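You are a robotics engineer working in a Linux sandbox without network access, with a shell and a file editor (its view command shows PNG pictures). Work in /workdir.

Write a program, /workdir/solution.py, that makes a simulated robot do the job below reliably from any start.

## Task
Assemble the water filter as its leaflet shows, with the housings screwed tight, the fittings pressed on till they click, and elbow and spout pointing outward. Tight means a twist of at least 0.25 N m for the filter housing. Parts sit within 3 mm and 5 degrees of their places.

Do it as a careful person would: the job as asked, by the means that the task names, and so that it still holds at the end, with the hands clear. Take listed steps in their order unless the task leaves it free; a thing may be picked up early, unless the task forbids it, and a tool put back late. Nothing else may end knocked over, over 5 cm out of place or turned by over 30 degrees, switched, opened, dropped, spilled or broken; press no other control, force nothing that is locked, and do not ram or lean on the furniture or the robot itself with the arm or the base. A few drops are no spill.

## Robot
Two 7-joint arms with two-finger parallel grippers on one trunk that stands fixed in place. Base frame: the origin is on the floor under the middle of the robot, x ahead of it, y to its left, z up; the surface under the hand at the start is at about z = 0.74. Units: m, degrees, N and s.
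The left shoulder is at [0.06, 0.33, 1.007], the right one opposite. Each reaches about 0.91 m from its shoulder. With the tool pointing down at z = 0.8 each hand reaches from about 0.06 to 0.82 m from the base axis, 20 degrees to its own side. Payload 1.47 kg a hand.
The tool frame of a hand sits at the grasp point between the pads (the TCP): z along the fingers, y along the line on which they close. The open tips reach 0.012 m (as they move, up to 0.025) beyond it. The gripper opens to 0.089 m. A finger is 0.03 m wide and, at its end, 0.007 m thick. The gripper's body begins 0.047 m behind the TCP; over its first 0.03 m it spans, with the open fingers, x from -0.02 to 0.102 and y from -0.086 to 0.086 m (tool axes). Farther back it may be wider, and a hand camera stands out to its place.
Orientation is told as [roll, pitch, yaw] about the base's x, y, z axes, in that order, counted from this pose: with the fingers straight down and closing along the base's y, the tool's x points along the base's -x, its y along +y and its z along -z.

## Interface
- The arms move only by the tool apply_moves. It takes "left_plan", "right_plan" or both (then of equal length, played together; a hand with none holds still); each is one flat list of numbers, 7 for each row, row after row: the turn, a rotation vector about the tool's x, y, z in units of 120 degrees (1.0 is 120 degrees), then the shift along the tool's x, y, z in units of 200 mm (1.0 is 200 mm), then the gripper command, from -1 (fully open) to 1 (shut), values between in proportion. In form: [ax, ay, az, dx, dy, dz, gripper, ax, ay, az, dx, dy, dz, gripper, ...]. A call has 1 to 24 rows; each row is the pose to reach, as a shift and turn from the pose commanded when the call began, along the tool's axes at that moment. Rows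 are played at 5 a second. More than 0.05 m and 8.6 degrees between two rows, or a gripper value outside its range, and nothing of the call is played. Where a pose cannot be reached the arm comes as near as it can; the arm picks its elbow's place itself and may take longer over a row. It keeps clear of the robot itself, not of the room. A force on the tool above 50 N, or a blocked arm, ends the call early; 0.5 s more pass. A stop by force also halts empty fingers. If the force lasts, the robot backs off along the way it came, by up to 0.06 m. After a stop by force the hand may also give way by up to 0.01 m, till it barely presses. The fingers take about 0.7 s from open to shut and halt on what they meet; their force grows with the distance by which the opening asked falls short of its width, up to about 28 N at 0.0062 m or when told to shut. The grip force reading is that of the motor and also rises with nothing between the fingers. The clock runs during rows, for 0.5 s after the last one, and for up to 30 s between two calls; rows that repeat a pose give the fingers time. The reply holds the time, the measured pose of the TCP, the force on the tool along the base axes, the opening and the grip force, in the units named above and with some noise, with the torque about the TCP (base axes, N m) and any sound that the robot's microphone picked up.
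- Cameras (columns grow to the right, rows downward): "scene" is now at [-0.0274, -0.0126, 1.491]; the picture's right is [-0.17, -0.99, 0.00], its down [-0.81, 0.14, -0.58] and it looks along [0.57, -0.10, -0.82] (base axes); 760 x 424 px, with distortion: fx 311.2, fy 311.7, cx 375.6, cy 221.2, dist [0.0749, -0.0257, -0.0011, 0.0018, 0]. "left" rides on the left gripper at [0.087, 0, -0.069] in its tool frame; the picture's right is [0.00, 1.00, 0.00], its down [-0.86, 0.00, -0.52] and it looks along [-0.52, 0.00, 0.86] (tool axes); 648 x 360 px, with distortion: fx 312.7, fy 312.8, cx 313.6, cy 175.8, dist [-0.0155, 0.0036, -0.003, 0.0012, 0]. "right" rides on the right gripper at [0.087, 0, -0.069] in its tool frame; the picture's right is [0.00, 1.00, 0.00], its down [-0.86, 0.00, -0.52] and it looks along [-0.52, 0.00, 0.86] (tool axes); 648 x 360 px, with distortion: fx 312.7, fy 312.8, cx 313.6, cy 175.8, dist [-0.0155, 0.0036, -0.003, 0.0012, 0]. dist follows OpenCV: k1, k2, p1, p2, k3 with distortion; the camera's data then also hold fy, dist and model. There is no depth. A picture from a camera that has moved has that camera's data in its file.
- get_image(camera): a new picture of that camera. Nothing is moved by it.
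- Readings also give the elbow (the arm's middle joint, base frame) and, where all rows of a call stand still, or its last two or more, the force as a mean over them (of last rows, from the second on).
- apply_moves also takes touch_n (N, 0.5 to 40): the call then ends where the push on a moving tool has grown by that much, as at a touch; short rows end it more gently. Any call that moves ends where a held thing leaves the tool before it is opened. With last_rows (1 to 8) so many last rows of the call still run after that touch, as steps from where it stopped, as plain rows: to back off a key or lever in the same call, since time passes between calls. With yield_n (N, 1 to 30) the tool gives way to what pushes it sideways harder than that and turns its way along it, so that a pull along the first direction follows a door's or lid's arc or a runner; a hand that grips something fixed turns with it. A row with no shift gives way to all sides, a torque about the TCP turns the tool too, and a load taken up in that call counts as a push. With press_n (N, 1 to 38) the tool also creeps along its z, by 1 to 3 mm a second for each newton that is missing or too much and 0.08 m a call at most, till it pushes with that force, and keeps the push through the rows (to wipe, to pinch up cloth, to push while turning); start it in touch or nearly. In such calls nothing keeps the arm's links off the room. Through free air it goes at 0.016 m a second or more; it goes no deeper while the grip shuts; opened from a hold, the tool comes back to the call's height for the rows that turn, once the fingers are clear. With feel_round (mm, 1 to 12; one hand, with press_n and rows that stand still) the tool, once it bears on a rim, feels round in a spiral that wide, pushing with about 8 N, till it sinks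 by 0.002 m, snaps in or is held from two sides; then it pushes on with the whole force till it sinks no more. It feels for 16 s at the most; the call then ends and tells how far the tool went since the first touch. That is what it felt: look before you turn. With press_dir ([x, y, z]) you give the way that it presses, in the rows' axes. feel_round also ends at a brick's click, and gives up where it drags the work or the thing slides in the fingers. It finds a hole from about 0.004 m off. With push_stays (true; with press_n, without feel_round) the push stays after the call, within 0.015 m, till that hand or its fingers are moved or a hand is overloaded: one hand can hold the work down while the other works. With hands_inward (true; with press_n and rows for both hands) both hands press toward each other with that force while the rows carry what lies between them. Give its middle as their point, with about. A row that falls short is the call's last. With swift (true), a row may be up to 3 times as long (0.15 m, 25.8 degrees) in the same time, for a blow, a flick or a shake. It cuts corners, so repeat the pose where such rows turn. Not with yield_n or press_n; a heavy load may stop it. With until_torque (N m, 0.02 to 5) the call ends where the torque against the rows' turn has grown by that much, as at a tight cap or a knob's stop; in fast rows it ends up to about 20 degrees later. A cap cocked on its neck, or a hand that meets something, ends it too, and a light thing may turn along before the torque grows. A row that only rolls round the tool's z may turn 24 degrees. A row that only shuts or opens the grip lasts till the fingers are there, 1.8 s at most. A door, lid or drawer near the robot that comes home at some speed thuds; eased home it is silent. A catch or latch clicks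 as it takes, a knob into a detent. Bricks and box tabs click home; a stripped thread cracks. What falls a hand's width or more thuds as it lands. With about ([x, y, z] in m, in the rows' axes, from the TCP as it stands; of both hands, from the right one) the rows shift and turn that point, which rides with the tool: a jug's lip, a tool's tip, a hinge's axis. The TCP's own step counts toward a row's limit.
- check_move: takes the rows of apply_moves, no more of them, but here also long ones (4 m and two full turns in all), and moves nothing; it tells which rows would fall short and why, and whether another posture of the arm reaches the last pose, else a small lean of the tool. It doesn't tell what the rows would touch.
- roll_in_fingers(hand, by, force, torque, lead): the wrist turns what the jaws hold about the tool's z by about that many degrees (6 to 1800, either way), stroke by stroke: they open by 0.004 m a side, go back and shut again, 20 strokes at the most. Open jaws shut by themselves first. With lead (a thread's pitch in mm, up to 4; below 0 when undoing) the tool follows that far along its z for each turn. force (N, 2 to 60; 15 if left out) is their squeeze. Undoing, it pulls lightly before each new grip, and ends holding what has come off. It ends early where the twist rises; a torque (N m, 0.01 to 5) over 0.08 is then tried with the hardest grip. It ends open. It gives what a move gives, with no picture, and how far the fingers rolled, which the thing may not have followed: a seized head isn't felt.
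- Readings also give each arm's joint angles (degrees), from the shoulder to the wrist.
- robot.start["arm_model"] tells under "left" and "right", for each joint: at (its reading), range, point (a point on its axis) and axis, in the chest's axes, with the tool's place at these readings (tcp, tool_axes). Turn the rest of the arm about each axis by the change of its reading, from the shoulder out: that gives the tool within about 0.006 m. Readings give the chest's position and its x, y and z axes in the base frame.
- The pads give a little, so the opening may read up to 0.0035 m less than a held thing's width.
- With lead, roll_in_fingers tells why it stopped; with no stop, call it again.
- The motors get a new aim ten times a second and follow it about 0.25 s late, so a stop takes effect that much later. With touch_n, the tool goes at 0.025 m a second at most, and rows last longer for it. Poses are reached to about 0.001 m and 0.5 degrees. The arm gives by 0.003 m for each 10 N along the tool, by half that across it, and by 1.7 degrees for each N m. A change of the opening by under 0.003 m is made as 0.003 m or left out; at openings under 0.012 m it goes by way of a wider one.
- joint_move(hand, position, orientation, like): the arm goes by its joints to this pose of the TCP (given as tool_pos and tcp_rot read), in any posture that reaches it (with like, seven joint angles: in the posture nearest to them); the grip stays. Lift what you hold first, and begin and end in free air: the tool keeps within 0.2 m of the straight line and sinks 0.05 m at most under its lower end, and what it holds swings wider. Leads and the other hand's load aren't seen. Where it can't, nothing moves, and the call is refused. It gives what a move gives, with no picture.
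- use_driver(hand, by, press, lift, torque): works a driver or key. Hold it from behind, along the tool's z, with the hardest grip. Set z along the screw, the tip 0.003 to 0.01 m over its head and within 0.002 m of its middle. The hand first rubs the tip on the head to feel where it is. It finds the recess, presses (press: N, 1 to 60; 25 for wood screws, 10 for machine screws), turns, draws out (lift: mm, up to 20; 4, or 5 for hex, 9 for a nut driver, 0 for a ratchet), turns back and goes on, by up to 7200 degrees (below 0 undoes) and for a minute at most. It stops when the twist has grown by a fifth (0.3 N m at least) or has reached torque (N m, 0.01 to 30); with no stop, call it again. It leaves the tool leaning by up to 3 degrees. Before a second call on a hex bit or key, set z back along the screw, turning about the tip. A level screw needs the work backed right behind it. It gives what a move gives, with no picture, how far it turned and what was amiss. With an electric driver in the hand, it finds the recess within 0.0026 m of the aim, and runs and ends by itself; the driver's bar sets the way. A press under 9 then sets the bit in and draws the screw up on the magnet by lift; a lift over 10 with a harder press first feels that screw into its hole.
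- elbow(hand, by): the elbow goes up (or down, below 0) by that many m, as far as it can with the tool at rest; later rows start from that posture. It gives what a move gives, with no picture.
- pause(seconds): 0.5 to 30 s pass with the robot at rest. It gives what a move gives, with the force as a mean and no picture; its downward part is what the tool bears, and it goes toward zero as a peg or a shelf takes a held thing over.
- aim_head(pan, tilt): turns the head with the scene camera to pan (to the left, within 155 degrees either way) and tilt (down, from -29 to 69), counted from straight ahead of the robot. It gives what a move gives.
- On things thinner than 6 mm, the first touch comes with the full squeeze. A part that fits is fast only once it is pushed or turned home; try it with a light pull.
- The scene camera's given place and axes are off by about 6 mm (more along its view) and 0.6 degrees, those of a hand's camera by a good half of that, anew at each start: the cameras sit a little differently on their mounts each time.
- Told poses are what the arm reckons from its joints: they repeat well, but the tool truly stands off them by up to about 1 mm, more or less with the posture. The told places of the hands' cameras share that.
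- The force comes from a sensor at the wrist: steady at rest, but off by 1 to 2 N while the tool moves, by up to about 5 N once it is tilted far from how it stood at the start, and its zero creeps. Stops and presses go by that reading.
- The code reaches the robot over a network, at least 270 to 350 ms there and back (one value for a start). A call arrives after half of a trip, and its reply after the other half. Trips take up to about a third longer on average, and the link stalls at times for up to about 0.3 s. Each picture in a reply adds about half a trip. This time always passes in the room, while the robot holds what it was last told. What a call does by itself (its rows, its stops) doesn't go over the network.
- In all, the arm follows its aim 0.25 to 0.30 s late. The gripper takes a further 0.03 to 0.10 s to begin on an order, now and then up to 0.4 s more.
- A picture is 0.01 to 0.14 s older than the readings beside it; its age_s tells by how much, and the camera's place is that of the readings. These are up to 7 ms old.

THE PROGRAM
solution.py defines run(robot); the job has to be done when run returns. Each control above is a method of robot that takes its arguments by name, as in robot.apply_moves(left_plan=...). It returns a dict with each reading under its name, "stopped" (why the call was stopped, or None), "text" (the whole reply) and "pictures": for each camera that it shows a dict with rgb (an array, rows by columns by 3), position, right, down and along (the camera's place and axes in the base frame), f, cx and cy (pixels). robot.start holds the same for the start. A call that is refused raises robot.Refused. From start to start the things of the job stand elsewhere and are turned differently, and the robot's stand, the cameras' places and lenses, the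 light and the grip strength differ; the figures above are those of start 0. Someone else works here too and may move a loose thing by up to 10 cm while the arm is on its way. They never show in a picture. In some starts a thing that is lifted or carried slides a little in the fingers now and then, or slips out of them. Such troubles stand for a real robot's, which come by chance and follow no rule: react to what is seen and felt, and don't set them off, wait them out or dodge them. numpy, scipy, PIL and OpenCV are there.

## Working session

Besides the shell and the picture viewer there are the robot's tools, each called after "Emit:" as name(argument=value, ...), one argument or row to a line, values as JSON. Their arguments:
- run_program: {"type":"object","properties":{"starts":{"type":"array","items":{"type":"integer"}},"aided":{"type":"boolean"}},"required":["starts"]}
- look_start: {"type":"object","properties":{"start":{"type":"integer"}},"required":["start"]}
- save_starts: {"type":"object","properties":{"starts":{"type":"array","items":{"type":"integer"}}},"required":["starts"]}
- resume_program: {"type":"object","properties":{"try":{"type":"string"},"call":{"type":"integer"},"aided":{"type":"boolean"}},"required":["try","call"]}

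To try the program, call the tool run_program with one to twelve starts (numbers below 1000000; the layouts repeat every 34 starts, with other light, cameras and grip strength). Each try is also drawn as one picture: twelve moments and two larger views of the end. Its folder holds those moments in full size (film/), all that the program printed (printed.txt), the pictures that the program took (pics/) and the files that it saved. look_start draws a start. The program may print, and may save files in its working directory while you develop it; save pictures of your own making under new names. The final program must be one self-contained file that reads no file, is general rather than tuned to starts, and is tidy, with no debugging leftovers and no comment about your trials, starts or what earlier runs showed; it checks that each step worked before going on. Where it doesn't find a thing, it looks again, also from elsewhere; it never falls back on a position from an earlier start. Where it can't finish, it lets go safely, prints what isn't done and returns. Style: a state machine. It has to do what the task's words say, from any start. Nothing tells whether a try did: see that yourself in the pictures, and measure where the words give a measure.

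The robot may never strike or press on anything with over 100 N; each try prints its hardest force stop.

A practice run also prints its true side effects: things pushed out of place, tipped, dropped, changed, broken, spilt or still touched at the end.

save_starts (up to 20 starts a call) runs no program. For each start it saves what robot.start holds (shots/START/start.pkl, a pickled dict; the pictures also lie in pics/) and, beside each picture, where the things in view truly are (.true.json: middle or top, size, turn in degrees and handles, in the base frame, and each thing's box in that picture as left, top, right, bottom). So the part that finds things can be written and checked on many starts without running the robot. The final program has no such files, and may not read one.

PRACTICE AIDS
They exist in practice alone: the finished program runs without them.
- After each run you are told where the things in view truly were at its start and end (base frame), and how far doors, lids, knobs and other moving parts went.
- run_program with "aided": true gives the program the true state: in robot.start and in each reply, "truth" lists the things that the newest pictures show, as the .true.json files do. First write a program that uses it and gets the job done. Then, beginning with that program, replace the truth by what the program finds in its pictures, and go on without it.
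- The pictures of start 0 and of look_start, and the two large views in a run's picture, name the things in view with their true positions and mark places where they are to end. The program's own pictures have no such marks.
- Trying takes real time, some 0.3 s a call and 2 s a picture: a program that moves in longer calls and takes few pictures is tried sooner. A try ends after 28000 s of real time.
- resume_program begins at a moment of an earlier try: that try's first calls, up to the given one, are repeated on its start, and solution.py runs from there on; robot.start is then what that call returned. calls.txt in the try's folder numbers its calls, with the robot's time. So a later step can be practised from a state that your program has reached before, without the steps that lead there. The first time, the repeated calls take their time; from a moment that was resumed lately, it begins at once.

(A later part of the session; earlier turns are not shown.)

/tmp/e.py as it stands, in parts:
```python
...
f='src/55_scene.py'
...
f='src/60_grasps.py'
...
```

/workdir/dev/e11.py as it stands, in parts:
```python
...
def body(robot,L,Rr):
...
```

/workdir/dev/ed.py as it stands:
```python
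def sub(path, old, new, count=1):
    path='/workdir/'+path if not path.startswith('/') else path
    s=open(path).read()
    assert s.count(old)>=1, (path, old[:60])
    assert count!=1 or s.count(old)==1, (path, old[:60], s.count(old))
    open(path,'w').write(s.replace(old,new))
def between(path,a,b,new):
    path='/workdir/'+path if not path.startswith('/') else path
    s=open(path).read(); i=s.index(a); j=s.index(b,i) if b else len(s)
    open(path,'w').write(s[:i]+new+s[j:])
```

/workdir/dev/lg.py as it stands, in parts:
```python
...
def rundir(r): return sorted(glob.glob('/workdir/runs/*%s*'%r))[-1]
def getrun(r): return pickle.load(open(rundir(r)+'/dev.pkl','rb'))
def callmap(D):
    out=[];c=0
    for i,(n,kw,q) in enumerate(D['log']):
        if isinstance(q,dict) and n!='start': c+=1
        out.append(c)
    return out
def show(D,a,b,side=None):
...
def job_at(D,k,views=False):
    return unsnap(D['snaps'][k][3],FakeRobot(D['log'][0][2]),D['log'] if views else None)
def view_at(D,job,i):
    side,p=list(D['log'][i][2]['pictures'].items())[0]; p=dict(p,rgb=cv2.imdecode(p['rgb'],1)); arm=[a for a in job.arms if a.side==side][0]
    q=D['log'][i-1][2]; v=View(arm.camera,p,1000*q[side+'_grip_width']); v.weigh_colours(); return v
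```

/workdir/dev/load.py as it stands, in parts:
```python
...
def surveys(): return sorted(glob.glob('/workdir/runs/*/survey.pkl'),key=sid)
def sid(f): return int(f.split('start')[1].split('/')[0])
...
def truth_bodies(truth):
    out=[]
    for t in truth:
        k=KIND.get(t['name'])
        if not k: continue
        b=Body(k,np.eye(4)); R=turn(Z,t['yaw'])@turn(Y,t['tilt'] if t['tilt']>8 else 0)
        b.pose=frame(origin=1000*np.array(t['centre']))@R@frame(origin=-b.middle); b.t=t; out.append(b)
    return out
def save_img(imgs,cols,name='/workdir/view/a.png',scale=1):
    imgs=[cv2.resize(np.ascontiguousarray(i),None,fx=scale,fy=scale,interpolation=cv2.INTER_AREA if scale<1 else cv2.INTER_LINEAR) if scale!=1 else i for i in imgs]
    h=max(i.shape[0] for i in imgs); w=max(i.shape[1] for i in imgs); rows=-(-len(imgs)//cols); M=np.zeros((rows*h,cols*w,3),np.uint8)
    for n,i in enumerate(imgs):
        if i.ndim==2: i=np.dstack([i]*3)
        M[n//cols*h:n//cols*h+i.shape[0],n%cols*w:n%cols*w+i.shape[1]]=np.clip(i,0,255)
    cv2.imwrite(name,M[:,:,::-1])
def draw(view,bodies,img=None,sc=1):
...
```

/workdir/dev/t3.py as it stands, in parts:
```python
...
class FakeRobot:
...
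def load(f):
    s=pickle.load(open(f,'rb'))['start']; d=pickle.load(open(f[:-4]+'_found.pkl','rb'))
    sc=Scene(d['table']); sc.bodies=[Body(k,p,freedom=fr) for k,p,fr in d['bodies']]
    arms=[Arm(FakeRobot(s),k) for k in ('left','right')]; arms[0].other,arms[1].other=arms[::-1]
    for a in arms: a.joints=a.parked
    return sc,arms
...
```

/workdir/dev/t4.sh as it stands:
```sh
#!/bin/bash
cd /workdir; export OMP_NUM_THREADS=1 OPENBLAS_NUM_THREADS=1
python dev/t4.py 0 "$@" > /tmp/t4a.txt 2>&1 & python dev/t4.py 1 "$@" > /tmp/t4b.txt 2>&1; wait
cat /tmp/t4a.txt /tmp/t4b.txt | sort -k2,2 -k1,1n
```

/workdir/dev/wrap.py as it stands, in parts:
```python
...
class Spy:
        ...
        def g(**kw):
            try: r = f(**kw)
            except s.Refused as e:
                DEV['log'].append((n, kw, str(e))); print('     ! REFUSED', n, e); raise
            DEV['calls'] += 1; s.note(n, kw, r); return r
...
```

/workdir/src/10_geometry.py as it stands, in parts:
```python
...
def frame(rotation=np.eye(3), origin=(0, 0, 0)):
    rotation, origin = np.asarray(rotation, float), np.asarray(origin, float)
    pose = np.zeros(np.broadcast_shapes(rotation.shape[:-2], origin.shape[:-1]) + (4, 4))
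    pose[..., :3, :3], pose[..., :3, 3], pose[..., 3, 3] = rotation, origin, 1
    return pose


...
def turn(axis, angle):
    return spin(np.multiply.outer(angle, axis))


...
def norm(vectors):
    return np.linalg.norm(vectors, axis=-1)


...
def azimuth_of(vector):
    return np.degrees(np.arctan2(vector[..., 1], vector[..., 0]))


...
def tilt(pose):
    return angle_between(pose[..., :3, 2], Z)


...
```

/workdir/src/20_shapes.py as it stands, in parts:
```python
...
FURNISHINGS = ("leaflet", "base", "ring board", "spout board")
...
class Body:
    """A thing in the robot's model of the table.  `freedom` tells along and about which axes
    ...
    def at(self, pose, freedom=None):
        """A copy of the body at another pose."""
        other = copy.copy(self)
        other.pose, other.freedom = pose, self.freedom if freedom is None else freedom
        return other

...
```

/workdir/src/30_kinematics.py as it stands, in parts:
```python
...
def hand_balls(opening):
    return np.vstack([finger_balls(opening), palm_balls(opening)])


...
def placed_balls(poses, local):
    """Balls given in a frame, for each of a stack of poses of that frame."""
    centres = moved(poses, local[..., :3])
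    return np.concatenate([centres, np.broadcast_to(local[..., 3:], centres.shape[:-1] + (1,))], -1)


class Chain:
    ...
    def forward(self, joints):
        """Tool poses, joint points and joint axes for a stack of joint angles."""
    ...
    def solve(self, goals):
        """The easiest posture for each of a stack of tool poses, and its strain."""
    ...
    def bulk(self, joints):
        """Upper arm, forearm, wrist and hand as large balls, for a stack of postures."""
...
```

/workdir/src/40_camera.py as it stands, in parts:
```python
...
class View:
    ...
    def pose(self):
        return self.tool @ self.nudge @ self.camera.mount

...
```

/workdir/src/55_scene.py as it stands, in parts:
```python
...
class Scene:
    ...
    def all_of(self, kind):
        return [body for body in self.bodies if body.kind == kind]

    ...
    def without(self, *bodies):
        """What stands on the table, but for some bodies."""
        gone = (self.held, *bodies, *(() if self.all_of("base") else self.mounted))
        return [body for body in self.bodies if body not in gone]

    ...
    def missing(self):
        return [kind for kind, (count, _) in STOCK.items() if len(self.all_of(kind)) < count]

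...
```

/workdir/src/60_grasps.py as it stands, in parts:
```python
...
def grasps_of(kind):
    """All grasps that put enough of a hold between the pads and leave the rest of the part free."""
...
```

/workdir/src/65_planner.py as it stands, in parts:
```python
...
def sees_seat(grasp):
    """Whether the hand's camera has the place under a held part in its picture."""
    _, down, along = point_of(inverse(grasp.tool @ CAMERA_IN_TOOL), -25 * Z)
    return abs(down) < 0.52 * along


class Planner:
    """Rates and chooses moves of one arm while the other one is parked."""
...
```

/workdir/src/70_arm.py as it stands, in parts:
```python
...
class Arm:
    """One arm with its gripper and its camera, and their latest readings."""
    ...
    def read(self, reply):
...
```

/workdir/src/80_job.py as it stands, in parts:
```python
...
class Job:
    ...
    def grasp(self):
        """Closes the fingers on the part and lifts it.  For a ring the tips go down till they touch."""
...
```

```bash
cd /workdir && f() { echo "--- $1"; sed -n "$2" runs/023_start$1/trace.txt | grep -v -E "until_torque|stroke|tighten|\{\} turn|decide|recover|cpu|route" | cut -c1-175; }; f 73 '304,335p;430,452p'; f 70 '172,182p;196,240p'; f 69 172,182p;  f 78 185,194p; f 76 104,114p
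```

```text
--- 73
   939 s call 452 snap 123 reach 
     confirm housing True sup 0.58 match 0.79 [-2.1 -1.6 -2. ] [ 0.6 -0.6  0. ] truth-est [ 1.6 -0.8  0.7] tilt 90/91
   948 s call 457 snap 124 grasp 
   959 s call 461 snap 125 carry  w 55.9
   964 s call 463 snap 126 align 
     held sup 0.76 0.65  [-0.9  0.2 -0.7] [-0.  -0.4  0.1] truth-est [ 0.5  0.1 -0.8] tilt 1/1 log 465
     base sup 0.57 [ 1.1 -2.2 -1.4] [-0.02, 0.03, -0.05] truth-est [-0.5  3.6  0. ] tilt 0/0
     held sup 0.76 0.70  [-0.7  0.1 -0.6] [-0.1 -0.5  0.3] truth-est [-0.3 -0.2 -1.1] tilt 1/0 log 468
     base sup 0.48 [0.2 1.2 0.7] [-0.34, -0.19, 0.01] truth-est [-0.5  1.8  0. ] tilt 0/0
     held sup 0.77 0.66  [-0.9  0.1 -0.7] [-0.1 -0.6  0.3] truth-est [-0.2 -0.4 -1.2] tilt 1/0 log 471
     base sup 0.54 [-0.4  0.2  0.9] [-0.11, 0.0, -0.02] truth-est [-0.   0.7  0. ] tilt 0/0
     held sup 0.72 0.77  [-0.3  0.2 -0.1] [-0.  -0.4  0.1] truth-est [ 0.5 -1.  -0.3] tilt 1/1 log 476
     base sup 0.52 [-0.8  0.9  0. ] [0.1, 0.22, -0.3] truth-est [ 0.4 -0.3  0. ] tilt 0/0
   985 s call 478 snap 127 insert 
     ! 479 apply_moves {'touch_n': 4} ['the right forearm leant on something, up to 56 N', 'stopped in row 14 (right hand): the arm was blocked (forearm on something outside)'
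While in 'insert': the arm was blocked (forearm on something outside)
     ! 480 pause {'seconds': 1.5} ['the right forearm leant on something, up to 12 N']
     ! 481 apply_moves {} ['the right forearm leant on something, up to 10 N']
   993 s call 481 snap 130 replan 
== right housing step 11 cost 3.9 lean -/75 w52 at [ 537.5 -274.   869.3] tilt 1
   993 s call 481 snap 131 carry  w 55.9
   994 s call 482 snap 132 align 
     held sup 0.77 0.71  [-1.   0.2 -0.6] [-0.  -0.8  0.1] truth-est [ 0.  -0.5 -1.3] tilt 1/1 log 484
     base sup 0.51 [ 0.9 -1.6  0.8] [-0.13, -0.16, 0.13] truth-est [-0.2  0.7  0. ] tilt 0/0
     held sup 0.66 0.82 SLID [-2.2  0.2 -1.8] [-0. -6. -0.] truth-est [ 0.5  0.6 -2.2] tilt 1/5 log 489
     base sup 0.50 [-1.2  1.  -0.2] [0.1, 0.24, -0.18] truth-est [ 0.7 -0.3  0. ] tilt 0/0
     held sup 0.77 0.80  [ 0.1 -0.  -0.1] [-0.  -0.   0.1] truth-est [ 0.2  0.6 -2.9] tilt 4/1 log 492
     base sup 0.56 [ 0.6  0.6 -0.1] [0.13, 0.21, 0.16] truth-est [ 0.3 -0.7  0. ] tilt 0/0
     confirm elbow True sup 0.77 match 0.32 [-0.5 -0.1  0. ] [0.  0.  1.6] truth-est [0.5 1.1 0. ] tilt 0/0
== right elbow step 14 cost 2.1 lean 15/15 w20 at [ 604.5 -430.1  764. ] tilt 0
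  1314 s call 631 snap 174 reach 
     confirm elbow True sup 0.72 match 0.38 [-0.   0.5  0. ] [-0.  -0.  -1.5] truth-est [0.5 0.6 0. ] tilt 0/0
  1323 s call 636 snap 175 grasp 
  1334 s call 640 snap 176 carry  w 20.0
     ! 642 joint_move {'hand': 'right'} ['stopped (right hand): the force on the tool passed its limit at 50 N (the readings are from after the stop)']
While in 'carry': the force on the tool passed its limit at 50 N (the readings are from after the stop)
  1341 s call 643 snap 179 replan 
== right elbow step 14 cost 0.5 lean -/15 w20 at [ 604.5 -429.6  764. ] tilt 0
  1341 s call 643 snap 180 carry  w 20.0
  1342 s call 644 snap 181 align 
     held sup 0.79 0.80  [-0.4 -0.3 -0.3] [-0.2  0.1 -0.4] truth-est [ 0.   1.3 -0.7] tilt 0/0 log 646
     base sup 0.56 [-0.3  1.6  1. ] [0.07, -0.14, -0.09] truth-est [ 0.2 -0.1  0. ] tilt 0/0
     held sup 0.82 0.82  [-0.2 -0.1 -0.2] [-0.1  0.2 -0.3] truth-est [ 0.4  1.8 -0.2] tilt 0/0 log 650
     base sup 0.56 [-0.2 -1.1  0.3] [0.01, 0.13, 0.13] truth-est [0.2 1.3 0. ] tilt 0/0
  1352 s call 652 snap 182 insert 
     ! 653 apply_moves {'touch_n': 4} ['stopped in row 9 (right hand): the force on the tool changed by as much as was asked']
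--- 70
   483 s call 256 snap 66 release height 1.9 F [-0.2  0.3  0.6] w 15.6
   486 s call 258 snap 67 check 
     base sup 0.78 [-0.3  0.1  0.9] [0.06, 0.0, 0.11] truth-est [0.8 0.6 0. ] tilt 0/0
     confirm plug True sup 0.92 match 0.94 [ 0.8 -0.4  4.5] [-0.2 -2.  -0.1] truth-est [-0.  -0.1 -4.5] tilt 0/2
While in 'check': the plug is not seen where it was put
   491 s call 261 snap 70 hunt missing ['plug']
     find plug True [759.8  32.4 879.4] sup 0.62 match 0.84 truth-est [ 0.2 -0.4 -0.4] tilt 0/0
== left plug step 7 cost 4.2 lean 0/0 w16 at [703.3 376.4 765. ] tilt 0
   545 s call 291 snap 78 check 
     base sup 0.70 [ 0.2 -0.2  0.3] [0.11, -0.03, -0.08] truth-est [ 1.  -0.1  0. ] tilt 0/0
     confirm plug True sup 0.72 match 0.95 [ 0.7 -1.2  1.3] [ 4.   4.4 -0.1] truth-est [ 0.1  0.2 -1.3] tilt 0/6
== left plug step 6 cost 2.0 lean 0/0 w16 at [693.8 440.4 755. ] tilt 0
   547 s call 293 snap 80 reach 
     confirm plug True sup 0.77 match 0.98 [-0.5  0.6  0. ] [ 0.   0.  -0.3] truth-est [ 1.7 -1.  -0. ] tilt 0/0
   552 s call 297 snap 81 grasp 
     ! 301 apply_moves {'touch_n': 20} ['stopped in row 12 (left hand): the held thing left the tool']
While in 'grasp': the held thing left the tool
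   566 s call 303 snap 84 hunt missing ['plug']
     find plug True [693.1 439.5 755. ] sup 0.65 match 0.93 truth-est [ 0.9 -0.5 -0. ] tilt 0/0
== left plug step 6 cost 2.0 lean 0/0 w16 at [693.1 439.5 755. ] tilt 0
   577 s call 312 snap 86 reach 
     confirm plug True sup 0.74 match 0.98 [0.3 0.4 0. ] [ 0.   0.  -0.3] truth-est [ 0.7 -0.9 -0. ] tilt 0/0
   584 s call 316 snap 87 grasp 
     ! 320 apply_moves {'touch_n': 20} ['stopped in row 7 (left hand): the held thing left the tool']
While in 'grasp': the held thing left the tool
   596 s call 322 snap 90 hunt missing ['plug']
     find plug True [692.5 439.3 755. ] sup 0.69 match 0.93 truth-est [ 1.5 -0.3  0. ] tilt 0/0
== left plug step 6 cost 1.9 lean 0/0 w16 at [692.5 439.3 755. ] tilt 0
   611 s call 331 snap 92 reach 
     confirm plug True sup 0.72 match 0.99 [ 0.  -0.7  0. ] [ 0.   0.  -0.6] truth-est [1.5 0.4 0. ] tilt 0/0
   617 s call 335 snap 93 grasp 
     ! 339 apply_moves {'touch_n': 20} ['stopped in row 9 (left hand): the held thing left the tool']
While in 'grasp': the held thing left the tool
   630 s call 341 snap 96 hunt missing ['plug']
     find plug True [691.8 439.1 755. ] sup 0.67 match 0.93 truth-est [ 1.2 -0.1 -0. ] tilt 0/0
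== left plug step 6 cost 1.9 lean 0/0 w16 at [691.8 439.1 755. ] tilt 0
   643 s call 350 snap 98 reach 
     confirm plug True sup 0.78 match 0.98 [0.2 1.  0. ] [ 0.  -0.  -0.3] truth-est [ 1.  -1.1 -0. ] tilt 0/0
   649 s call 354 snap 99 grasp 
   660 s call 358 snap 100 carry  w 16.0
   664 s call 360 snap 101 align 
     held sup 0.79 0.79  [-0.5  0.5 -0.1] [-0.  0. -0.] truth-est [-0.3 -1.3  0.3] tilt 1/0 log 362
--- 69
   497 s call 257 snap 68 release height 0.4 F [0. 0. 0.] w 16.1
   500 s call 259 snap 69 check 
     base sup 0.67 [-0.   0.6 -0.1] [-0.09, 0.19, -0.09] truth-est [-0.1 -1.1  0. ] tilt 0/0
     confirm plug True sup 0.61 match 0.91 [1.3 2.5 2.9] [-1.3 -1.4 -0.1] truth-est [-1.3 -3.2 -2.9] tilt 0/2
While in 'check': the plug is not seen where it was put
   504 s call 262 snap 72 hunt missing ['plug']
     find plug False [571  35 877 571  35 877 577 -45 787 682 142 755 577 -46 789] sup 0.59 match 0.12 
   518 s call 271 snap 74 hunt missing ['plug']
--- 78
   498 s call 267 snap 74 release height 0.1 F [ 0.4 -0.3  0.5] w 15.9
   501 s call 269 snap 75 check 
     base sup 0.73 [ 0.3 -0.3  0.1] [-0.02, -0.11, 0.09] truth-est [-0.3  0.1  0. ] tilt 0/0
     confirm plug True sup 0.91 match 0.92 [ 0.2 -0.1  6.6] [-1.6 -0.3 -0.2] truth-est [-0.8  0.5 -6.6] tilt 0/2
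While in 'check': the plug is not seen where it was put
   506 s call 272 snap 78 hunt missing ['plug']
     find plug True [443.8 -41.4 878.2] sup 0.61 match 0.90 truth-est [1.2 0.4 0.8] tilt 0/2
--- 76
   318 s call 162 snap 41 release height -0.2 F [ 0.1 -0.   1.3] w 37.6
   322 s call 164 snap 42 check 
     base sup 0.61 [-0.   0.  -0.1] [-0.03, -0.08, 0.01] truth-est [0.1 1.5 0. ] tilt 0/0
     confirm resin True sup 0.63 match 0.53 [ 0.8 -4.2  0.4] [-5.4 -1.1 -0. ] truth-est [-1.2  5.7 -0.4] tilt 0/5
While in 'check': the resin is not seen where it was put
   326 s call 167 snap 45 hunt missing ['resin']
     find resin True [613.8 -71.1 826.1] sup 0.79 match 0.61 truth-est [ 0.2 -0.9 -0.1] tilt 0/0
```

```bash
cd /workdir && cat > /tmp/a.py <<'E'
exec(open('/workdir/dev/lg.py').read())
D=getrun('023_start73')
show(D,477,481); show(D,639,644)
job=job_at(D,127); arm=job.task.arm; print(job.scene.table)
q=[q for (n,kw,q),c in zip(D['log'],callmap(D)) if c==479][0]; J=np.array(q['right_joint angles']); print(J, q['right_elbow']); print(arm.chain.bulk(J)[0]); print([(b.kind,b.centre) for b in job.scene.without() if b.kind in FURNISHINGS+('spout','housing')])
T,P,A=arm.chain.forward(J); print(P[0])
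job=job_at(D,176); arm=job.task.arm
for c in (640,641,642,643):
    n,kw,q=[l for l,cc in zip(D['log'],callmap(D)) if cc==c][0]; print(c,n,{k:np.round(v,2) for k,v in kw.items() if k in('position','like')},q['right_joint angles'])
print([(b.kind,b.centre) for b in job.scene.without() if b.kind in ('spout','housing','gauge','knob')])
E
python /tmp/a.py | cut -c1-420
```

```text
477 apply 983s r 1r d[0.2 0.8 1.1] g1.00  [ 541.2 -288.3  865.1] [  0.5 -75.  104. ] F [1.6 1.6 0.1] w55.9 gf28 
478 pause 985s r   [ 541.2 -288.4  865.2] [  0.4 -75.  104.1] F [1.8 2.  0.2] w55.9 gf28 
479 apply 988s r 15r d[22.5  0.6  5.7] g1.00 {'touch_n': 4} [ 545.8 -289.4  859.6] [ -3.6 -73.8 108.2] F [-1.3  2.6 -0.9] w55.9 gf28 d pose is now the measured one
480 pause 991s r   [ 545.8 -289.5  859.7] [ -3.5 -73.8 108.2] F [-1.5  2.5 -0.1] w55.9 gf28 
481 apply 993s r 8r d[-106.8    2.8  -28.7] g1.00  [ 540.8 -288.6  968.5] [  1.1 -75.4 103.2] F [1.5 2.  0. ] w55.9 gf28 
639 apply 1331s r 1r d[-0.  0.  0.] g1.00  [ 597.4 -429.6  782.5] [  -0.2  -14.9 -180. ] F [-0.1 -0.5 -0.8] w20.0 gf28 
640 apply 1334s r 13r d[-11.6  -0.2 -43.5] g1.00 {'touch_n': 20} [ 597.2 -429.6  827.4] [  -0.2  -14.8 -180. ] F [-0.1 -0.2 -1.2] w20.0 gf28 
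641 joint 1337s r   [ 395.  -265.2 1110.1] [   0.   -14.2 -136.6] F [-0.1 -0.6 -0.8] w20.0 gf28 
642 joint 1339s r   [461.3 -89.7 865.8] [ -0.2 -16.1 -95.7] F [-0.7 -0.5 -0.9] w20.0 gf28 d pose is now the measured one
643 pause 1341s r   [461.8 -90.4 866. ] [ -0.3 -16.2 -95.9] F [-0.2 -0.8 -0.9] w20.0 gf28 
644 joint 1342s r   [458.1 -77.1 849. ] [  0.1 -14.8 -92.8] F [-0.6 -0.8 -0.2] w20.0 gf28 
[[ 305. -810.]
 [1095.  430.]]
[-19.6  43.5  -0.8  93.1  53.7 100.3  33.8] [0.2862, -0.4109, 1.1842]
[[ 116.5 -350.2 1051.1   68. ]
 [ 173.  -370.5 1095.2   68. ]
 [ 229.4 -390.7 1139.3   68. ]
 [ 285.8 -411.  1183.4   68. ]
 [ 325.5 -425.6 1176.3   62. ]
 [ 365.1 -440.3 1169.1   62. ]
 [ 404.8 -454.9 1162.    62. ]
 [ 435.6 -466.6 1127.2   50. ]
 [ 466.4 -478.3 1092.3   50. ]
 [ 497.3 -489.9 1057.5   50. ]
 [ 528.1 -501.6 1022.7   50. ]
 [ 558.9 -513.3  987.8   50. ]
 [ 582.  -516.4  957.9   52. ]
 [ 605.2 -519.4  927.9   52. ]
 [ 587.9 -451.7  897.3   95. ]
 [ 570.5 -384.   866.7   95. ]
 [ 553.2 -316.3  836.    95. ]]
[('base', array([ 505.6, -185.7,  771. ])), ('leaflet', array([ 788.3, -169.9,  875.6])), ('spout board', array([ 519.6, -492.1,  757. ])), ('ring board', array([510.6, 105.8, 751. ])), ('spout', array([ 507.3, -532.4,  836.2])), ('housing', array([538.9, -99.3, 843. ])), ('housing', array([ 537.6, -186.2,  843. ]))]
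[[  60.1 -330.  1007. ]
 [  60.1 -330.  1007. ]
 [ 250.2 -397.5 1219.5]
 [ 285.8 -411.  1183.4]
 [ 558.9 -513.3  987.8]
 [ 558.9 -513.3  987.8]
 [ 581.9 -429.   900.9]]
640 apply_moves {} [-9.1, 34.7, -0.6, 90.2, -2.1, 69.7, -8.7]
641 joint_move {'position': array([ 0.4, -0.3,  1.1]), 'like': array([ 16.3, -15.3,  -0.3, 107.8,  -6.8, 100. , -27.6])} [15.3, -15.2, 0.5, 107.7, -6.5, 100.0, -28.0]
642 joint_move {'position': array([ 0.5, -0.1,  0.8]), 'like': array([ 37.2,  15.9,   0. , 116.4, -13.5,  58.2, -41.8])} [34.8, 14.6, 1.4, 114.9, -13.8, 62.2, -40.4]
643 pause {} [34.8, 14.7, 1.3, 114.7, -13.6, 62.5, -40.4]
[('spout', array([ 507.3, -532.4,  836.2])), ('housing', array([ 538.5, -104.3,  843. ])), ('housing', array([ 534.2, -191.2,  843. ])), ('knob', array([ 450.6, -222.1,  787.9])), ('gauge', array([ 454.3, -147.3,  793.1])), ('housing', array([ 530. , -278.1,  843. ]))]
```

View /workdir/runs/023_start73/film.png

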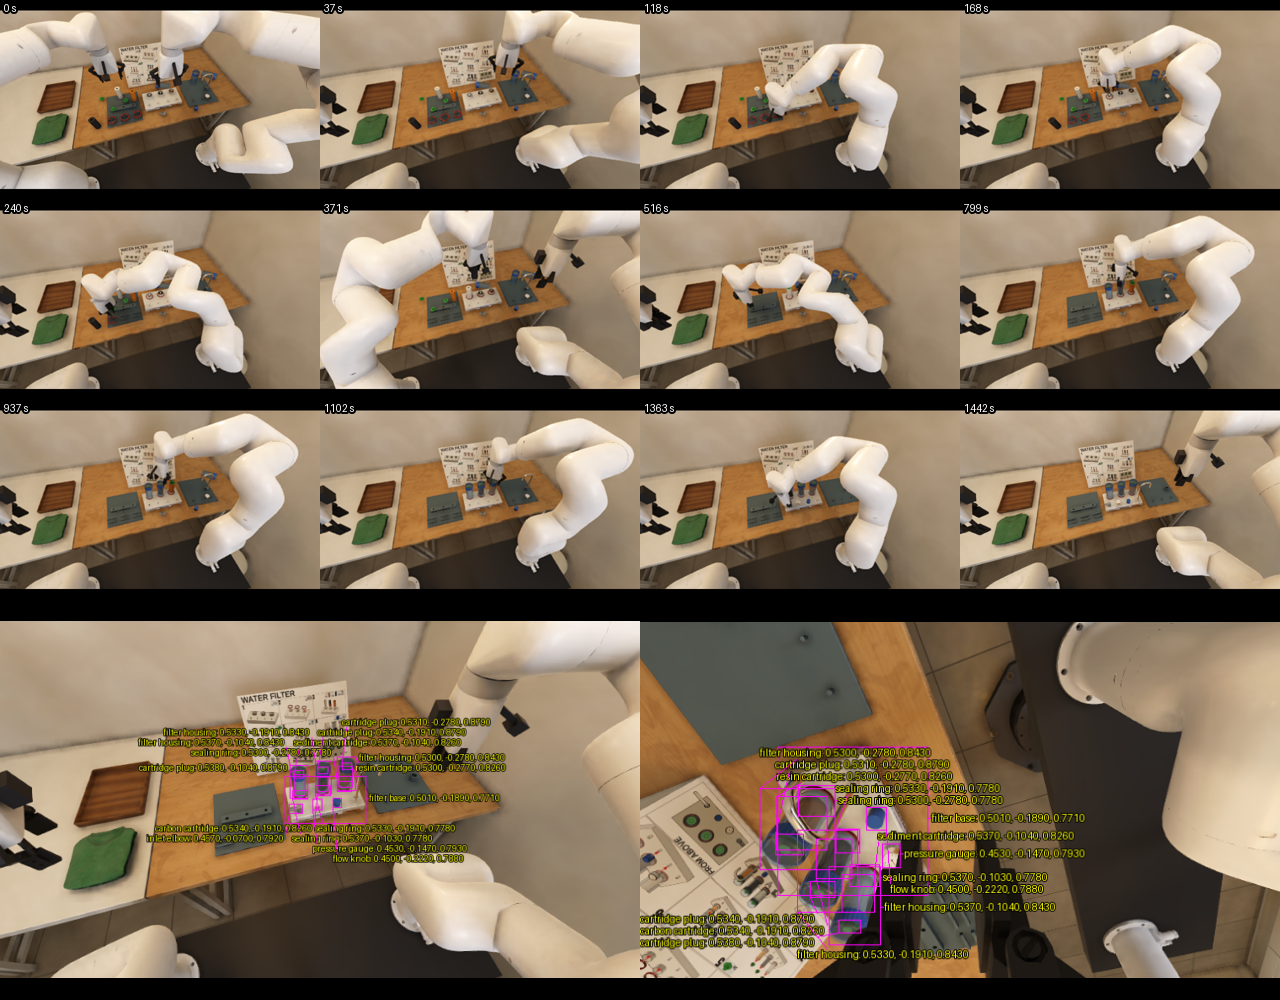

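```bash
cd /workdir && cat > /tmp/a.py <<'E'
exec(open('/workdir/dev/lg.py').read())
D=getrun('023_start70')
show(D,298,302); show(D,318,321); show(D,337,340); show(D,356,359)
for k in (81,87,93,99): j=job_at(D,k); print(j.task.plan.grasp.tool[:3,3],j.task.plan.grasp[1:],j.task.plan.pick.tool[:3,3])
D=getrun('023_start79'); 
import re
L=open(rundir('023_start79')+'/trace.txt').read().split('\n'); print('\n'.join(l[:170] for l in L[198:206]))
ims=[]
D=getrun('023_start69'); job=job_at(D,90); v=view_at(D,job,326); b=job.task.body.at(v.tool@job.in_hand); print(job.task.plan.grasp.tool,sees_seat(job.task.plan.grasp)); ims.append(draw(v,[b]))
D=getrun('023_start75'); job=job_at(D,99); v=view_at(D,job,368); b=job.task.body.at(v.tool@job.in_hand); ims.append(draw(v,[b]));job=job_at(D,100);b=job.task.body.at(v.tool@job.in_hand); ims.append(draw(v,[b]))
D=getrun('023_start74'); job=job_at(D,81); v=view_at(D,job,286); b=job.task.body.at(v.tool@job.in_hand); ims.append(draw(v,[b]))
save_img(ims,2)
E
python /tmp/a.py | cut -c1-220
```

```text
298 apply 554s l 1r d[-0.6 -0.6  0.2] g0.20  [693.8 441.2 844.1] [ -0.1  -0.3 173.8] F [ 0.  -0.1 -0.6] w35.6 gf0 
299 apply 558s l 16r d[-0.1  0.4 59.7] g0.20 {'touch_n': 5} [692.8 440.7 784.5] [  0.4   0.1 173.8] F [ 0.1 -0.3 -0.4] w35.6 gf0 
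300 apply 560s l 1r d[-0. -0. -0.] g1.00  [692.8 440.7 784.6] [  0.4   0.1 173.8] F [ 0.1 -0.2 -0.3] w16.0 gf28 
301 apply 562s l 13r d[  0.1   0.3 -45. ] g1.00 {'touch_n': 20} [692.6 440.5 826.6] [  0.4   0.1 173.8] F [ 0.   0.  -0.5] w0.0 gf22 d pose is now the measured one
302 pause 565s l   [692.7 440.5 826.6] [  0.4   0.1 173.8] F [ 0.   0.1 -0.4] w0.0 gf22 
318 apply 590s l 16r d[-0.1 -1.  59.8] g0.20 {'touch_n': 5} [693.7 440.1 784.5] [-0.2  0.  58.2] F [ 0.1 -0.2 -0.2] w36.0 gf0 
319 apply 591s l 1r d[ 0. -0.  0.] g1.00  [693.9 439.7 784.5] [ 0.1 -0.4 58.2] F [ 0.  -0.2 -0.2] w15.6 gf28 
320 apply 593s l 13r d[ -0.3   0.1 -45. ] g1.00 {'touch_n': 20} [693.9 439.4 816. ] [ 0.  -0.4 58.2] F [ 0.1 -0.2 -0.5] w0.0 gf23 d pose is now the measured one
321 pause 595s l   [694.  439.4 815.8] [ 0.1 -0.4 58.2] F [ 0.2 -0.1 -0.4] w0.0 gf23 
337 apply 623s l 16r d[-0.6  0.4 59.9] g0.20 {'touch_n': 5} [692.7 438.5 784.1] [  -0.1    0.  -110.7] F [ 0.2  0.2 -0.1] w36.0 gf0 
338 apply 624s l 1r d[ 0. -0.  0.] g1.00  [692.7 438.2 784.9] [   0.2    0.1 -110.3] F [ 0.  -0.1 -0.3] w16.0 gf27 
339 apply 627s l 13r d[  0.1   0.2 -45. ] g1.00 {'touch_n': 20} [692.6 437.8 822.4] [   0.2    0.1 -110.3] F [ 0.   0.  -0.2] w0.0 gf23 d pose is now the measured one
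340 pause 629s l   [692.5 437.9 822. ] [   0.2    0.1 -110.3] F [ 0.1  0.2 -0.5] w0.0 gf22 
356 apply 655s l 16r d[-0.2  0.7 60.1] g0.20 {'touch_n': 5} [691.4 439.8 784.2] [ 0.  0. 93.] F [ 0.1  0.  -0.3] w36.0 gf0 
357 apply 656s l 1r d[0. 0. 0.] g1.00  [691.7 439.9 785.1] [ 0.4 -0.1 93. ] F [0.5 0.  0.6] w16.0 gf27 
358 apply 660s l 13r d[ -0.1   0.3 -45. ] g1.00 {'touch_n': 20} [691.5 440.4 829. ] [ 0.4 -0.1 93. ] F [ 0.4  0.1 -0.8] w16.0 gf28 
359 joint 662s l   [674.7 227.7 912.8] [ 0.3 -0.3 90.6] F [0.4 0.5 0.1] w16.0 gf28 
[ 0.   0.  44.4] (15.5, 35.5, np.float64(1.775)) [693.3 441.  784.4]
[ 0.   0.  44.4] (15.5, 35.5, np.float64(1.775)) [693.3 439.9 784.4]
[ 0.   0.  44.4] (15.5, 35.5, np.float64(1.775)) [692.5 438.6 784.3]
[ 0.   0.  44.4] (15.5, 35.5, np.float64(1.775)) [692.  440.1 784.4]
   575 s call 290 snap 83 decide 
== left plug step 8 cost 2.4 lean 0/0 w16 at [609.7 271.1 755. ] tilt 0
   575 s call 290 snap 84 reach 
     confirm plug True sup 0.71 match 0.99 [ 0.1 -0.6  0. ] [-0.  -0.  -0.2] truth-est [-0.8 -0.6 -0. ] tilt 0/0
   580 s call 294 snap 85 grasp 
     ! 298 apply_moves {'touch_n': 20} ['stopped in row 11 (left hand): the held thing left the tool']
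While in 'grasp': the held thing left the tool
   591 s call 298 snap 86 recover 
[[-0.5  0.  -0.9 10.5]
 [ 0.   1.   0.   0. ]
 [ 0.9  0.  -0.5 29.1]
 [ 0.   0.   0.   1. ]] True
```

View /workdir/view/a.png

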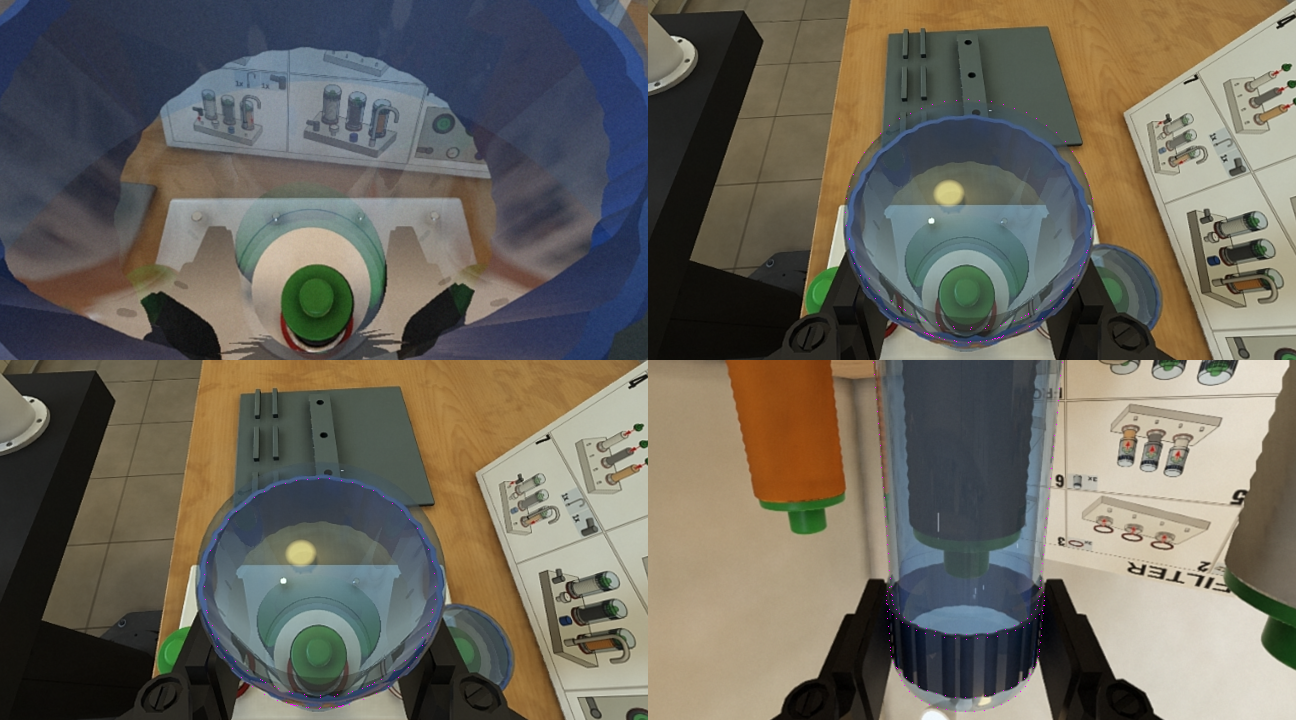

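```bash
cd /workdir && python - <<'E'
exec(open('dev/ed.py').read())
sub('dev/t3.py',"""    arms=[Arm(FakeRobot(s),k)""","""    if sc.missing():
        R=pickle.load(open(f[:-4]+'_ref.pkl','rb'))['bodies'] if os.path.exists(f[:-4]+'_ref.pkl') else []
        for k,p,fr in R:
            b=Body(k,p,freedom=fr)
            if k in sc.missing() and all(norm(o.centre-b.centre)>25 for o in sc.all_of(k)): sc.bodies.append(b)
        if sc.missing(): print('still missing',sc.missing())
    arms=[Arm(FakeRobot(s),k)""")
open('dev/t3.sh','w').write('''#!/bin/bash
cd /workdir; export OMP_NUM_THREADS=1 OPENBLAS_NUM_THREADS=1
python dev/t3.py 0 "$@" > /tmp/t3a.txt 2>&1 & python dev/t3.py 1 "$@" > /tmp/t3b.txt 2>&1; wait
cat /tmp/t3a.txt /tmp/t3b.txt > /tmp/t3.txt
''')
E
chmod +x dev/t3.sh; time DIAG=1 timeout 570 dev/t3.sh; cat /tmp/t3a.txt /tmp/t3b.txt | grep -E '^[0-9]' | awk '{printf "%s:",$1; for(i=2;i<=NF;i++) if($i ~ /XXX|NOROUTE|room|>>|s$/) printf " %s",$i; print ""}' | sort -n;  cat /tmp/t3a.txt /tmp/t3b.txt | grep -v -E '^[0-9]' | cut -c1-250
```

```text
34: >>elbo:r8.8/44/45^0(9s) 38s
35: room20 >>hous:r7.9/30/0^89(9s) >>elbo:r3.7/7/15^89(16s) >>elbo:r7.1/59/30^0(6s) 60s
36: room8 >>hous:r2.3/2/0^89(9s) room20 elbo:XXX 42s
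37: >>hous:r9.9/32/74^0(14s) room20 >>hous:r13.5/47/59^0(12s) >>elbo:r5.4/4/0^89(23s) room20 >>elbo:r7.6/59/30^0(6s) 74s
38: room20 >>elbo:r7.6/13/15^89(11s) >>elbo:l6.9/59/30^0(5s) 32s
39: >>elbo:r7.8/29/59^0(8s) 23s
40: >>hous:r3.1/15/15^89(12s) room20 >>elbo:r8.0/41/30^0(6s) 41s
41: room20 room20 >>elbo:r6.0/6/0^89(17s) >>elbo:l7.1/30/59^0(7s) 40s
42: room20 >>elbo:r6.3/4/0^89(23s) room20 >>elbo:r8.8/59/30^0(8s) room8 47s
43: room20 >>elbo:r8.5/32/59^0(6s) 25s
44: >>elbo:r6.9/9/14^89(15s) >>elbo:r8.9/59/30^0(5s) 35s
45: >>elbo:r5.6/4/0^89(14s) >>elbo:r8.7/59/30^0(5s) room20 41s
  DIAG elbow seat [564.6 -42.1 776. ] [627, 581]
     place left {(20, 15): 1.0, (20, 0): 1.9, (20, 30): 2.8, (20, 60): 5.5, (20, 75): 4.2, (20, 45): 2.4, (44, 15): 2.1}
     place right {(20, 15): 0.9, (20, 0): 2.1, (20, 30): 3.6, (20, 60): 4.1, (20, 45): 1.9, (44, 60): 3.8, (44, 75): 4.1, (44, 45): 1.8, (44, 15): 2.3}
    body [ 837.7 -121.8  748.1] tilt 89 covered False [899, 805] near [('base', 55), ('spout board', 52)]
      pick left {}
      pick right {}
still missing ['carbon', 'housing']
  DIAG carbon seat [637.1  -3.7 776. ] [666, 663]
     place left {(37, 15): 0.2, (37, 30): 0.7, (37, 45): 1.4, (37, 60): 2.4, (37, 75): 3.7, (37, 0): 0.0}
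     place right {(37, 15): 0.3, (37, 30): 0.7, (37, 45): 1.4, (37, 60): 2.5, (37, 75): 3.7, (37, 0): 0.2}
Traceback (most recent call last):
  File "/workdir/dev/t3.py", line 73, in <module>
    print(sid(f),' '.join(dry(sc,arms)),'%.0fs'%(time.time()-t0),flush=True)
                          ~~~^^^^^^^^^
  File "/workdir/dev/t3.py", line 54, in dry
    out.append(st.kind[:4]+':XXX'); todo.remove(st); b=[b for b in sc.loose() if b.kind==st.kind][0]; sc.mount(b,st.seat); continue
                                                       ~~~~~~~~~~~~~~~~~~~~~~~~~~~~~~~~~~~~~~~~~~^^^
IndexError: list index out of range
still missing ['plug']
  DIAG plug seat [485.4  58.6 864. ] [504, 576]
     place left {(15, 60): 2.4, (15, 15): 0.2, (15, 0): 0.1, (15, 45): 1.5, (35, 0): 2.1}
     place right {(15, 60): 2.5, (15, 15): 0.3, (15, 0): 0.2, (15, 45): 1.4, (35, 0): 2.2}
Traceback (most recent call last):
  File "/workdir/dev/t3.py", line 73, in <module>
    print(sid(f),' '.join(dry(sc,arms)),'%.0fs'%(time.time()-t0),flush=True)
                          ~~~^^^^^^^^^
  File "/workdir/dev/t3.py", line 54, in dry
    out.append(st.kind[:4]+':XXX'); todo.remove(st); b=[b for b in sc.loose() if b.kind==st.kind][0]; sc.mount(b,st.seat); continue
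                                                       ~~~~~~~~~~~~~~~~~~~~~~~~~~~~~~~~~~~~~~~~~~^^^
IndexError: list index out of range
real	4m33.411s
user	8m37.347s
sys	0m1.291s
```

```bash
cd /workdir && python - <<'E'
exec(open('dev/ed.py').read())
sub('dev/t3.py',"""        if sc.missing(): print""","""        for b in truth_bodies(s['truth']):
            if b.kind in sc.missing() and all(norm(o.centre-b.centre)>25 for o in sc.all_of(b.kind)):
                if b.kind=='elbow': b.pose=frame(origin=b.centre)@turn(Z,b.t['yaw']+180)@turn(X,90)@frame(origin=-b.middle)
                sc.bodies.append(b)
        if sc.missing(): print""")
E
cat > /tmp/a.py <<'E'
import sys; sys.argv=['x']
exec(open('/workdir/dev/t3.py').read())
f=[f for f in surveys() if sid(f)==36][0]; sc,arms=load(f); b=sc.all_of('elbow')[0]; a=arms[1]; print(b.pose, sc.all_of('leaflet')[0].pose[:3,3])
G=grasps_of('elbow'); T=b.pose@np.array([g.tool for g in G]); ok=(T[:,2,2]<-0.2)&(np.abs(T[:,2,1])<0.55)
for l in sorted({(g.width,int(round(180-tilt(t))),int(round(azimuth_of(t[:3,2])/10)*10),int(round(azimuth_of(t[:3,0])/10)*10)) for g,t,o in zip(G,T,ok) if o}):
    I=[i for i,(g,t) in enumerate(zip(G,T)) if ok[i] and (g.width,int(round(180-tilt(t))),int(round(azimuth_of(t[:3,2])/10)*10),int(round(azimuth_of(t[:3,0])/10)*10))==l]
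    j,c=a.chain.solve(T[I]); P=Planner(sc,a); P.bodies=[x for x in P.bodies if x.kind in FURNISHINGS]
    gaps=np.array([P.gaps(placed_balls(T[[i]],hand_balls(G[i].opening)),20).min() for i in I])
    print(l,len(I),'strain %.1f'%c.min(),j[c.argmin()],'gap %.1f'%gaps.max(), 'both',np.sum(np.isfinite(c)&(gaps>0)))
E
python /tmp/a.py;  (DIAG=1 dev/t3.sh $(seq 46 69) &) 
```

```text
[[   1.    -0.1    0.1  824. ]
 [  -0.1    0.     1.  -136.4]
 [  -0.1   -1.     0.   748.6]
 [   0.     0.     0.     1. ]] [933.2  -7.5 740. ]
(32, 4, 160, -10) 40 strain inf [0. 0. 0. 0. 0. 0. 0.] gap 6.1 both 0
(32, 4, 160, 170) 40 strain inf [0. 0. 0. 0. 0. 0. 0.] gap 6.1 both 0
(32, 11, 0, -10) 48 strain inf [0. 0. 0. 0. 0. 0. 0.] gap 7.2 both 0
(32, 11, 0, 170) 48 strain inf [0. 0. 0. 0. 0. 0. 0.] gap 7.2 both 0
(32, 19, 170, -10) 48 strain inf [0. 0. 0. 0. 0. 0. 0.] gap 6.2 both 0
(32, 19, 170, 170) 48 strain inf [0. 0. 0. 0. 0. 0. 0.] gap 6.2 both 0
(32, 26, 0, -10) 48 strain 0.1 [ 17.1  63.9   0.   59.8 -17.4  32.9  36.4] gap 5.1 both 12
(32, 26, 0, 170) 48 strain 0.1 [  17.1   63.9    0.    59.8  -17.4   32.9 -143.6] gap 5.1 both 12
(32, 34, 170, -10) 48 strain inf [0. 0. 0. 0. 0. 0. 0.] gap -10.9 both 0
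(32, 34, 170, 170) 48 strain inf [0. 0. 0. 0. 0. 0. 0.] gap 4.8 both 0
(32, 41, -10, -10) 48 strain 3.3 [ 15.2  63.9   0.   66.1 -52.2  17.   68.1] gap 3.6 both 6
(32, 41, -10, 170) 48 strain 3.3 [  15.2   63.9    0.    66.1  -52.2   17.  -111.9] gap 1.3 both 6
(32, 49, 170, -10) 48 strain inf [0. 0. 0. 0. 0. 0. 0.] gap -27.7 both 0
(32, 49, 170, 170) 48 strain inf [0. 0. 0. 0. 0. 0. 0.] gap -3.5 both 0
(32, 56, -10, -10) 48 strain 0.8 [ 30.   75.7   0.   55.   87.7 -29.1 -64.5] gap -0.0 both 0
(32, 56, -10, 170) 48 strain 0.8 [ 30.   75.7   0.   55.   87.8 -29.1 115.5] gap -25.3 both 0
(32, 64, 170, 0) 48 strain inf [0. 0. 0. 0. 0. 0. 0.] gap -47.1 both 0
(32, 64, 170, 180) 48 strain inf [0. 0. 0. 0. 0. 0. 0.] gap -47.0 both 0
(32, 71, -10, -10) 50 strain 0.0 [ 29.1  80.    0.   61.7  53.2 -43.  -30.5] gap -15.1 both 0
(32, 71, -10, 170) 50 strain 0.1 [ 29.1  80.7   0.   60.4  53.7 -42.6 148.7] gap -58.2 both 0
(44, 4, 160, -100) 44 strain inf [0. 0. 0. 0. 0. 0. 0.] gap 7.4 both 0
(44, 4, 160, 80) 44 strain inf [0. 0. 0. 0. 0. 0. 0.] gap 7.4 both 0
(44, 15, -110, -100) 48 strain inf [0. 0. 0. 0. 0. 0. 0.] gap 5.4 both 0
(44, 15, -110, 80) 48 strain inf [0. 0. 0. 0. 0. 0. 0.] gap 5.4 both 0
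(44, 16, 100, -100) 48 strain inf [0. 0. 0. 0. 0. 0. 0.] gap 5.1 both 0
(44, 16, 100, 80) 48 strain inf [0. 0. 0. 0. 0. 0. 0.] gap 5.1 both 0
(44, 29, -100, -90) 48 strain inf [0. 0. 0. 0. 0. 0. 0.] gap 3.4 both 0
(44, 29, -100, 90) 48 strain inf [0. 0. 0. 0. 0. 0. 0.] gap 3.4 both 0
(44, 31, 90, -100) 48 strain inf [0. 0. 0. 0. 0. 0. 0.] gap 3.3 both 0
(44, 31, 90, 80) 48 strain inf [0. 0. 0. 0. 0. 0. 0.] gap 3.3 both 0
(44, 44, -100, -90) 48 strain inf [0. 0. 0. 0. 0. 0. 0.] gap 1.2 both 0
(44, 44, -100, 90) 48 strain inf [0. 0. 0. 0. 0. 0. 0.] gap 0.8 both 0
(44, 46, 90, -100) 48 strain inf [0. 0. 0. 0. 0. 0. 0.] gap -11.6 both 0
(44, 46, 90, 80) 48 strain inf [0. 0. 0. 0. 0. 0. 0.] gap 2.6 both 0
(44, 59, -100, -90) 48 strain inf [0. 0. 0. 0. 0. 0. 0.] gap -6.6 both 0
(44, 59, -100, 90) 48 strain inf [0. 0. 0. 0. 0. 0. 0.] gap -33.4 both 0
(44, 61, 90, -100) 48 strain inf [0. 0. 0. 0. 0. 0. 0.] gap -37.7 both 0
(44, 61, 90, 80) 48 strain inf [0. 0. 0. 0. 0. 0. 0.] gap 2.1 both 0
(44, 74, -100, -80) 50 strain inf [0. 0. 0. 0. 0. 0. 0.] gap -16.6 both 0
(44, 74, -100, 100) 50 strain inf [0. 0. 0. 0. 0. 0. 0.] gap -65.6 both 0
(44, 76, 80, -110) 50 strain inf [0. 0. 0. 0. 0. 0. 0.] gap -69.7 both 0
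(44, 76, 80, 70) 50 strain inf [0. 0. 0. 0. 0. 0. 0.] gap -20.1 both 0
```

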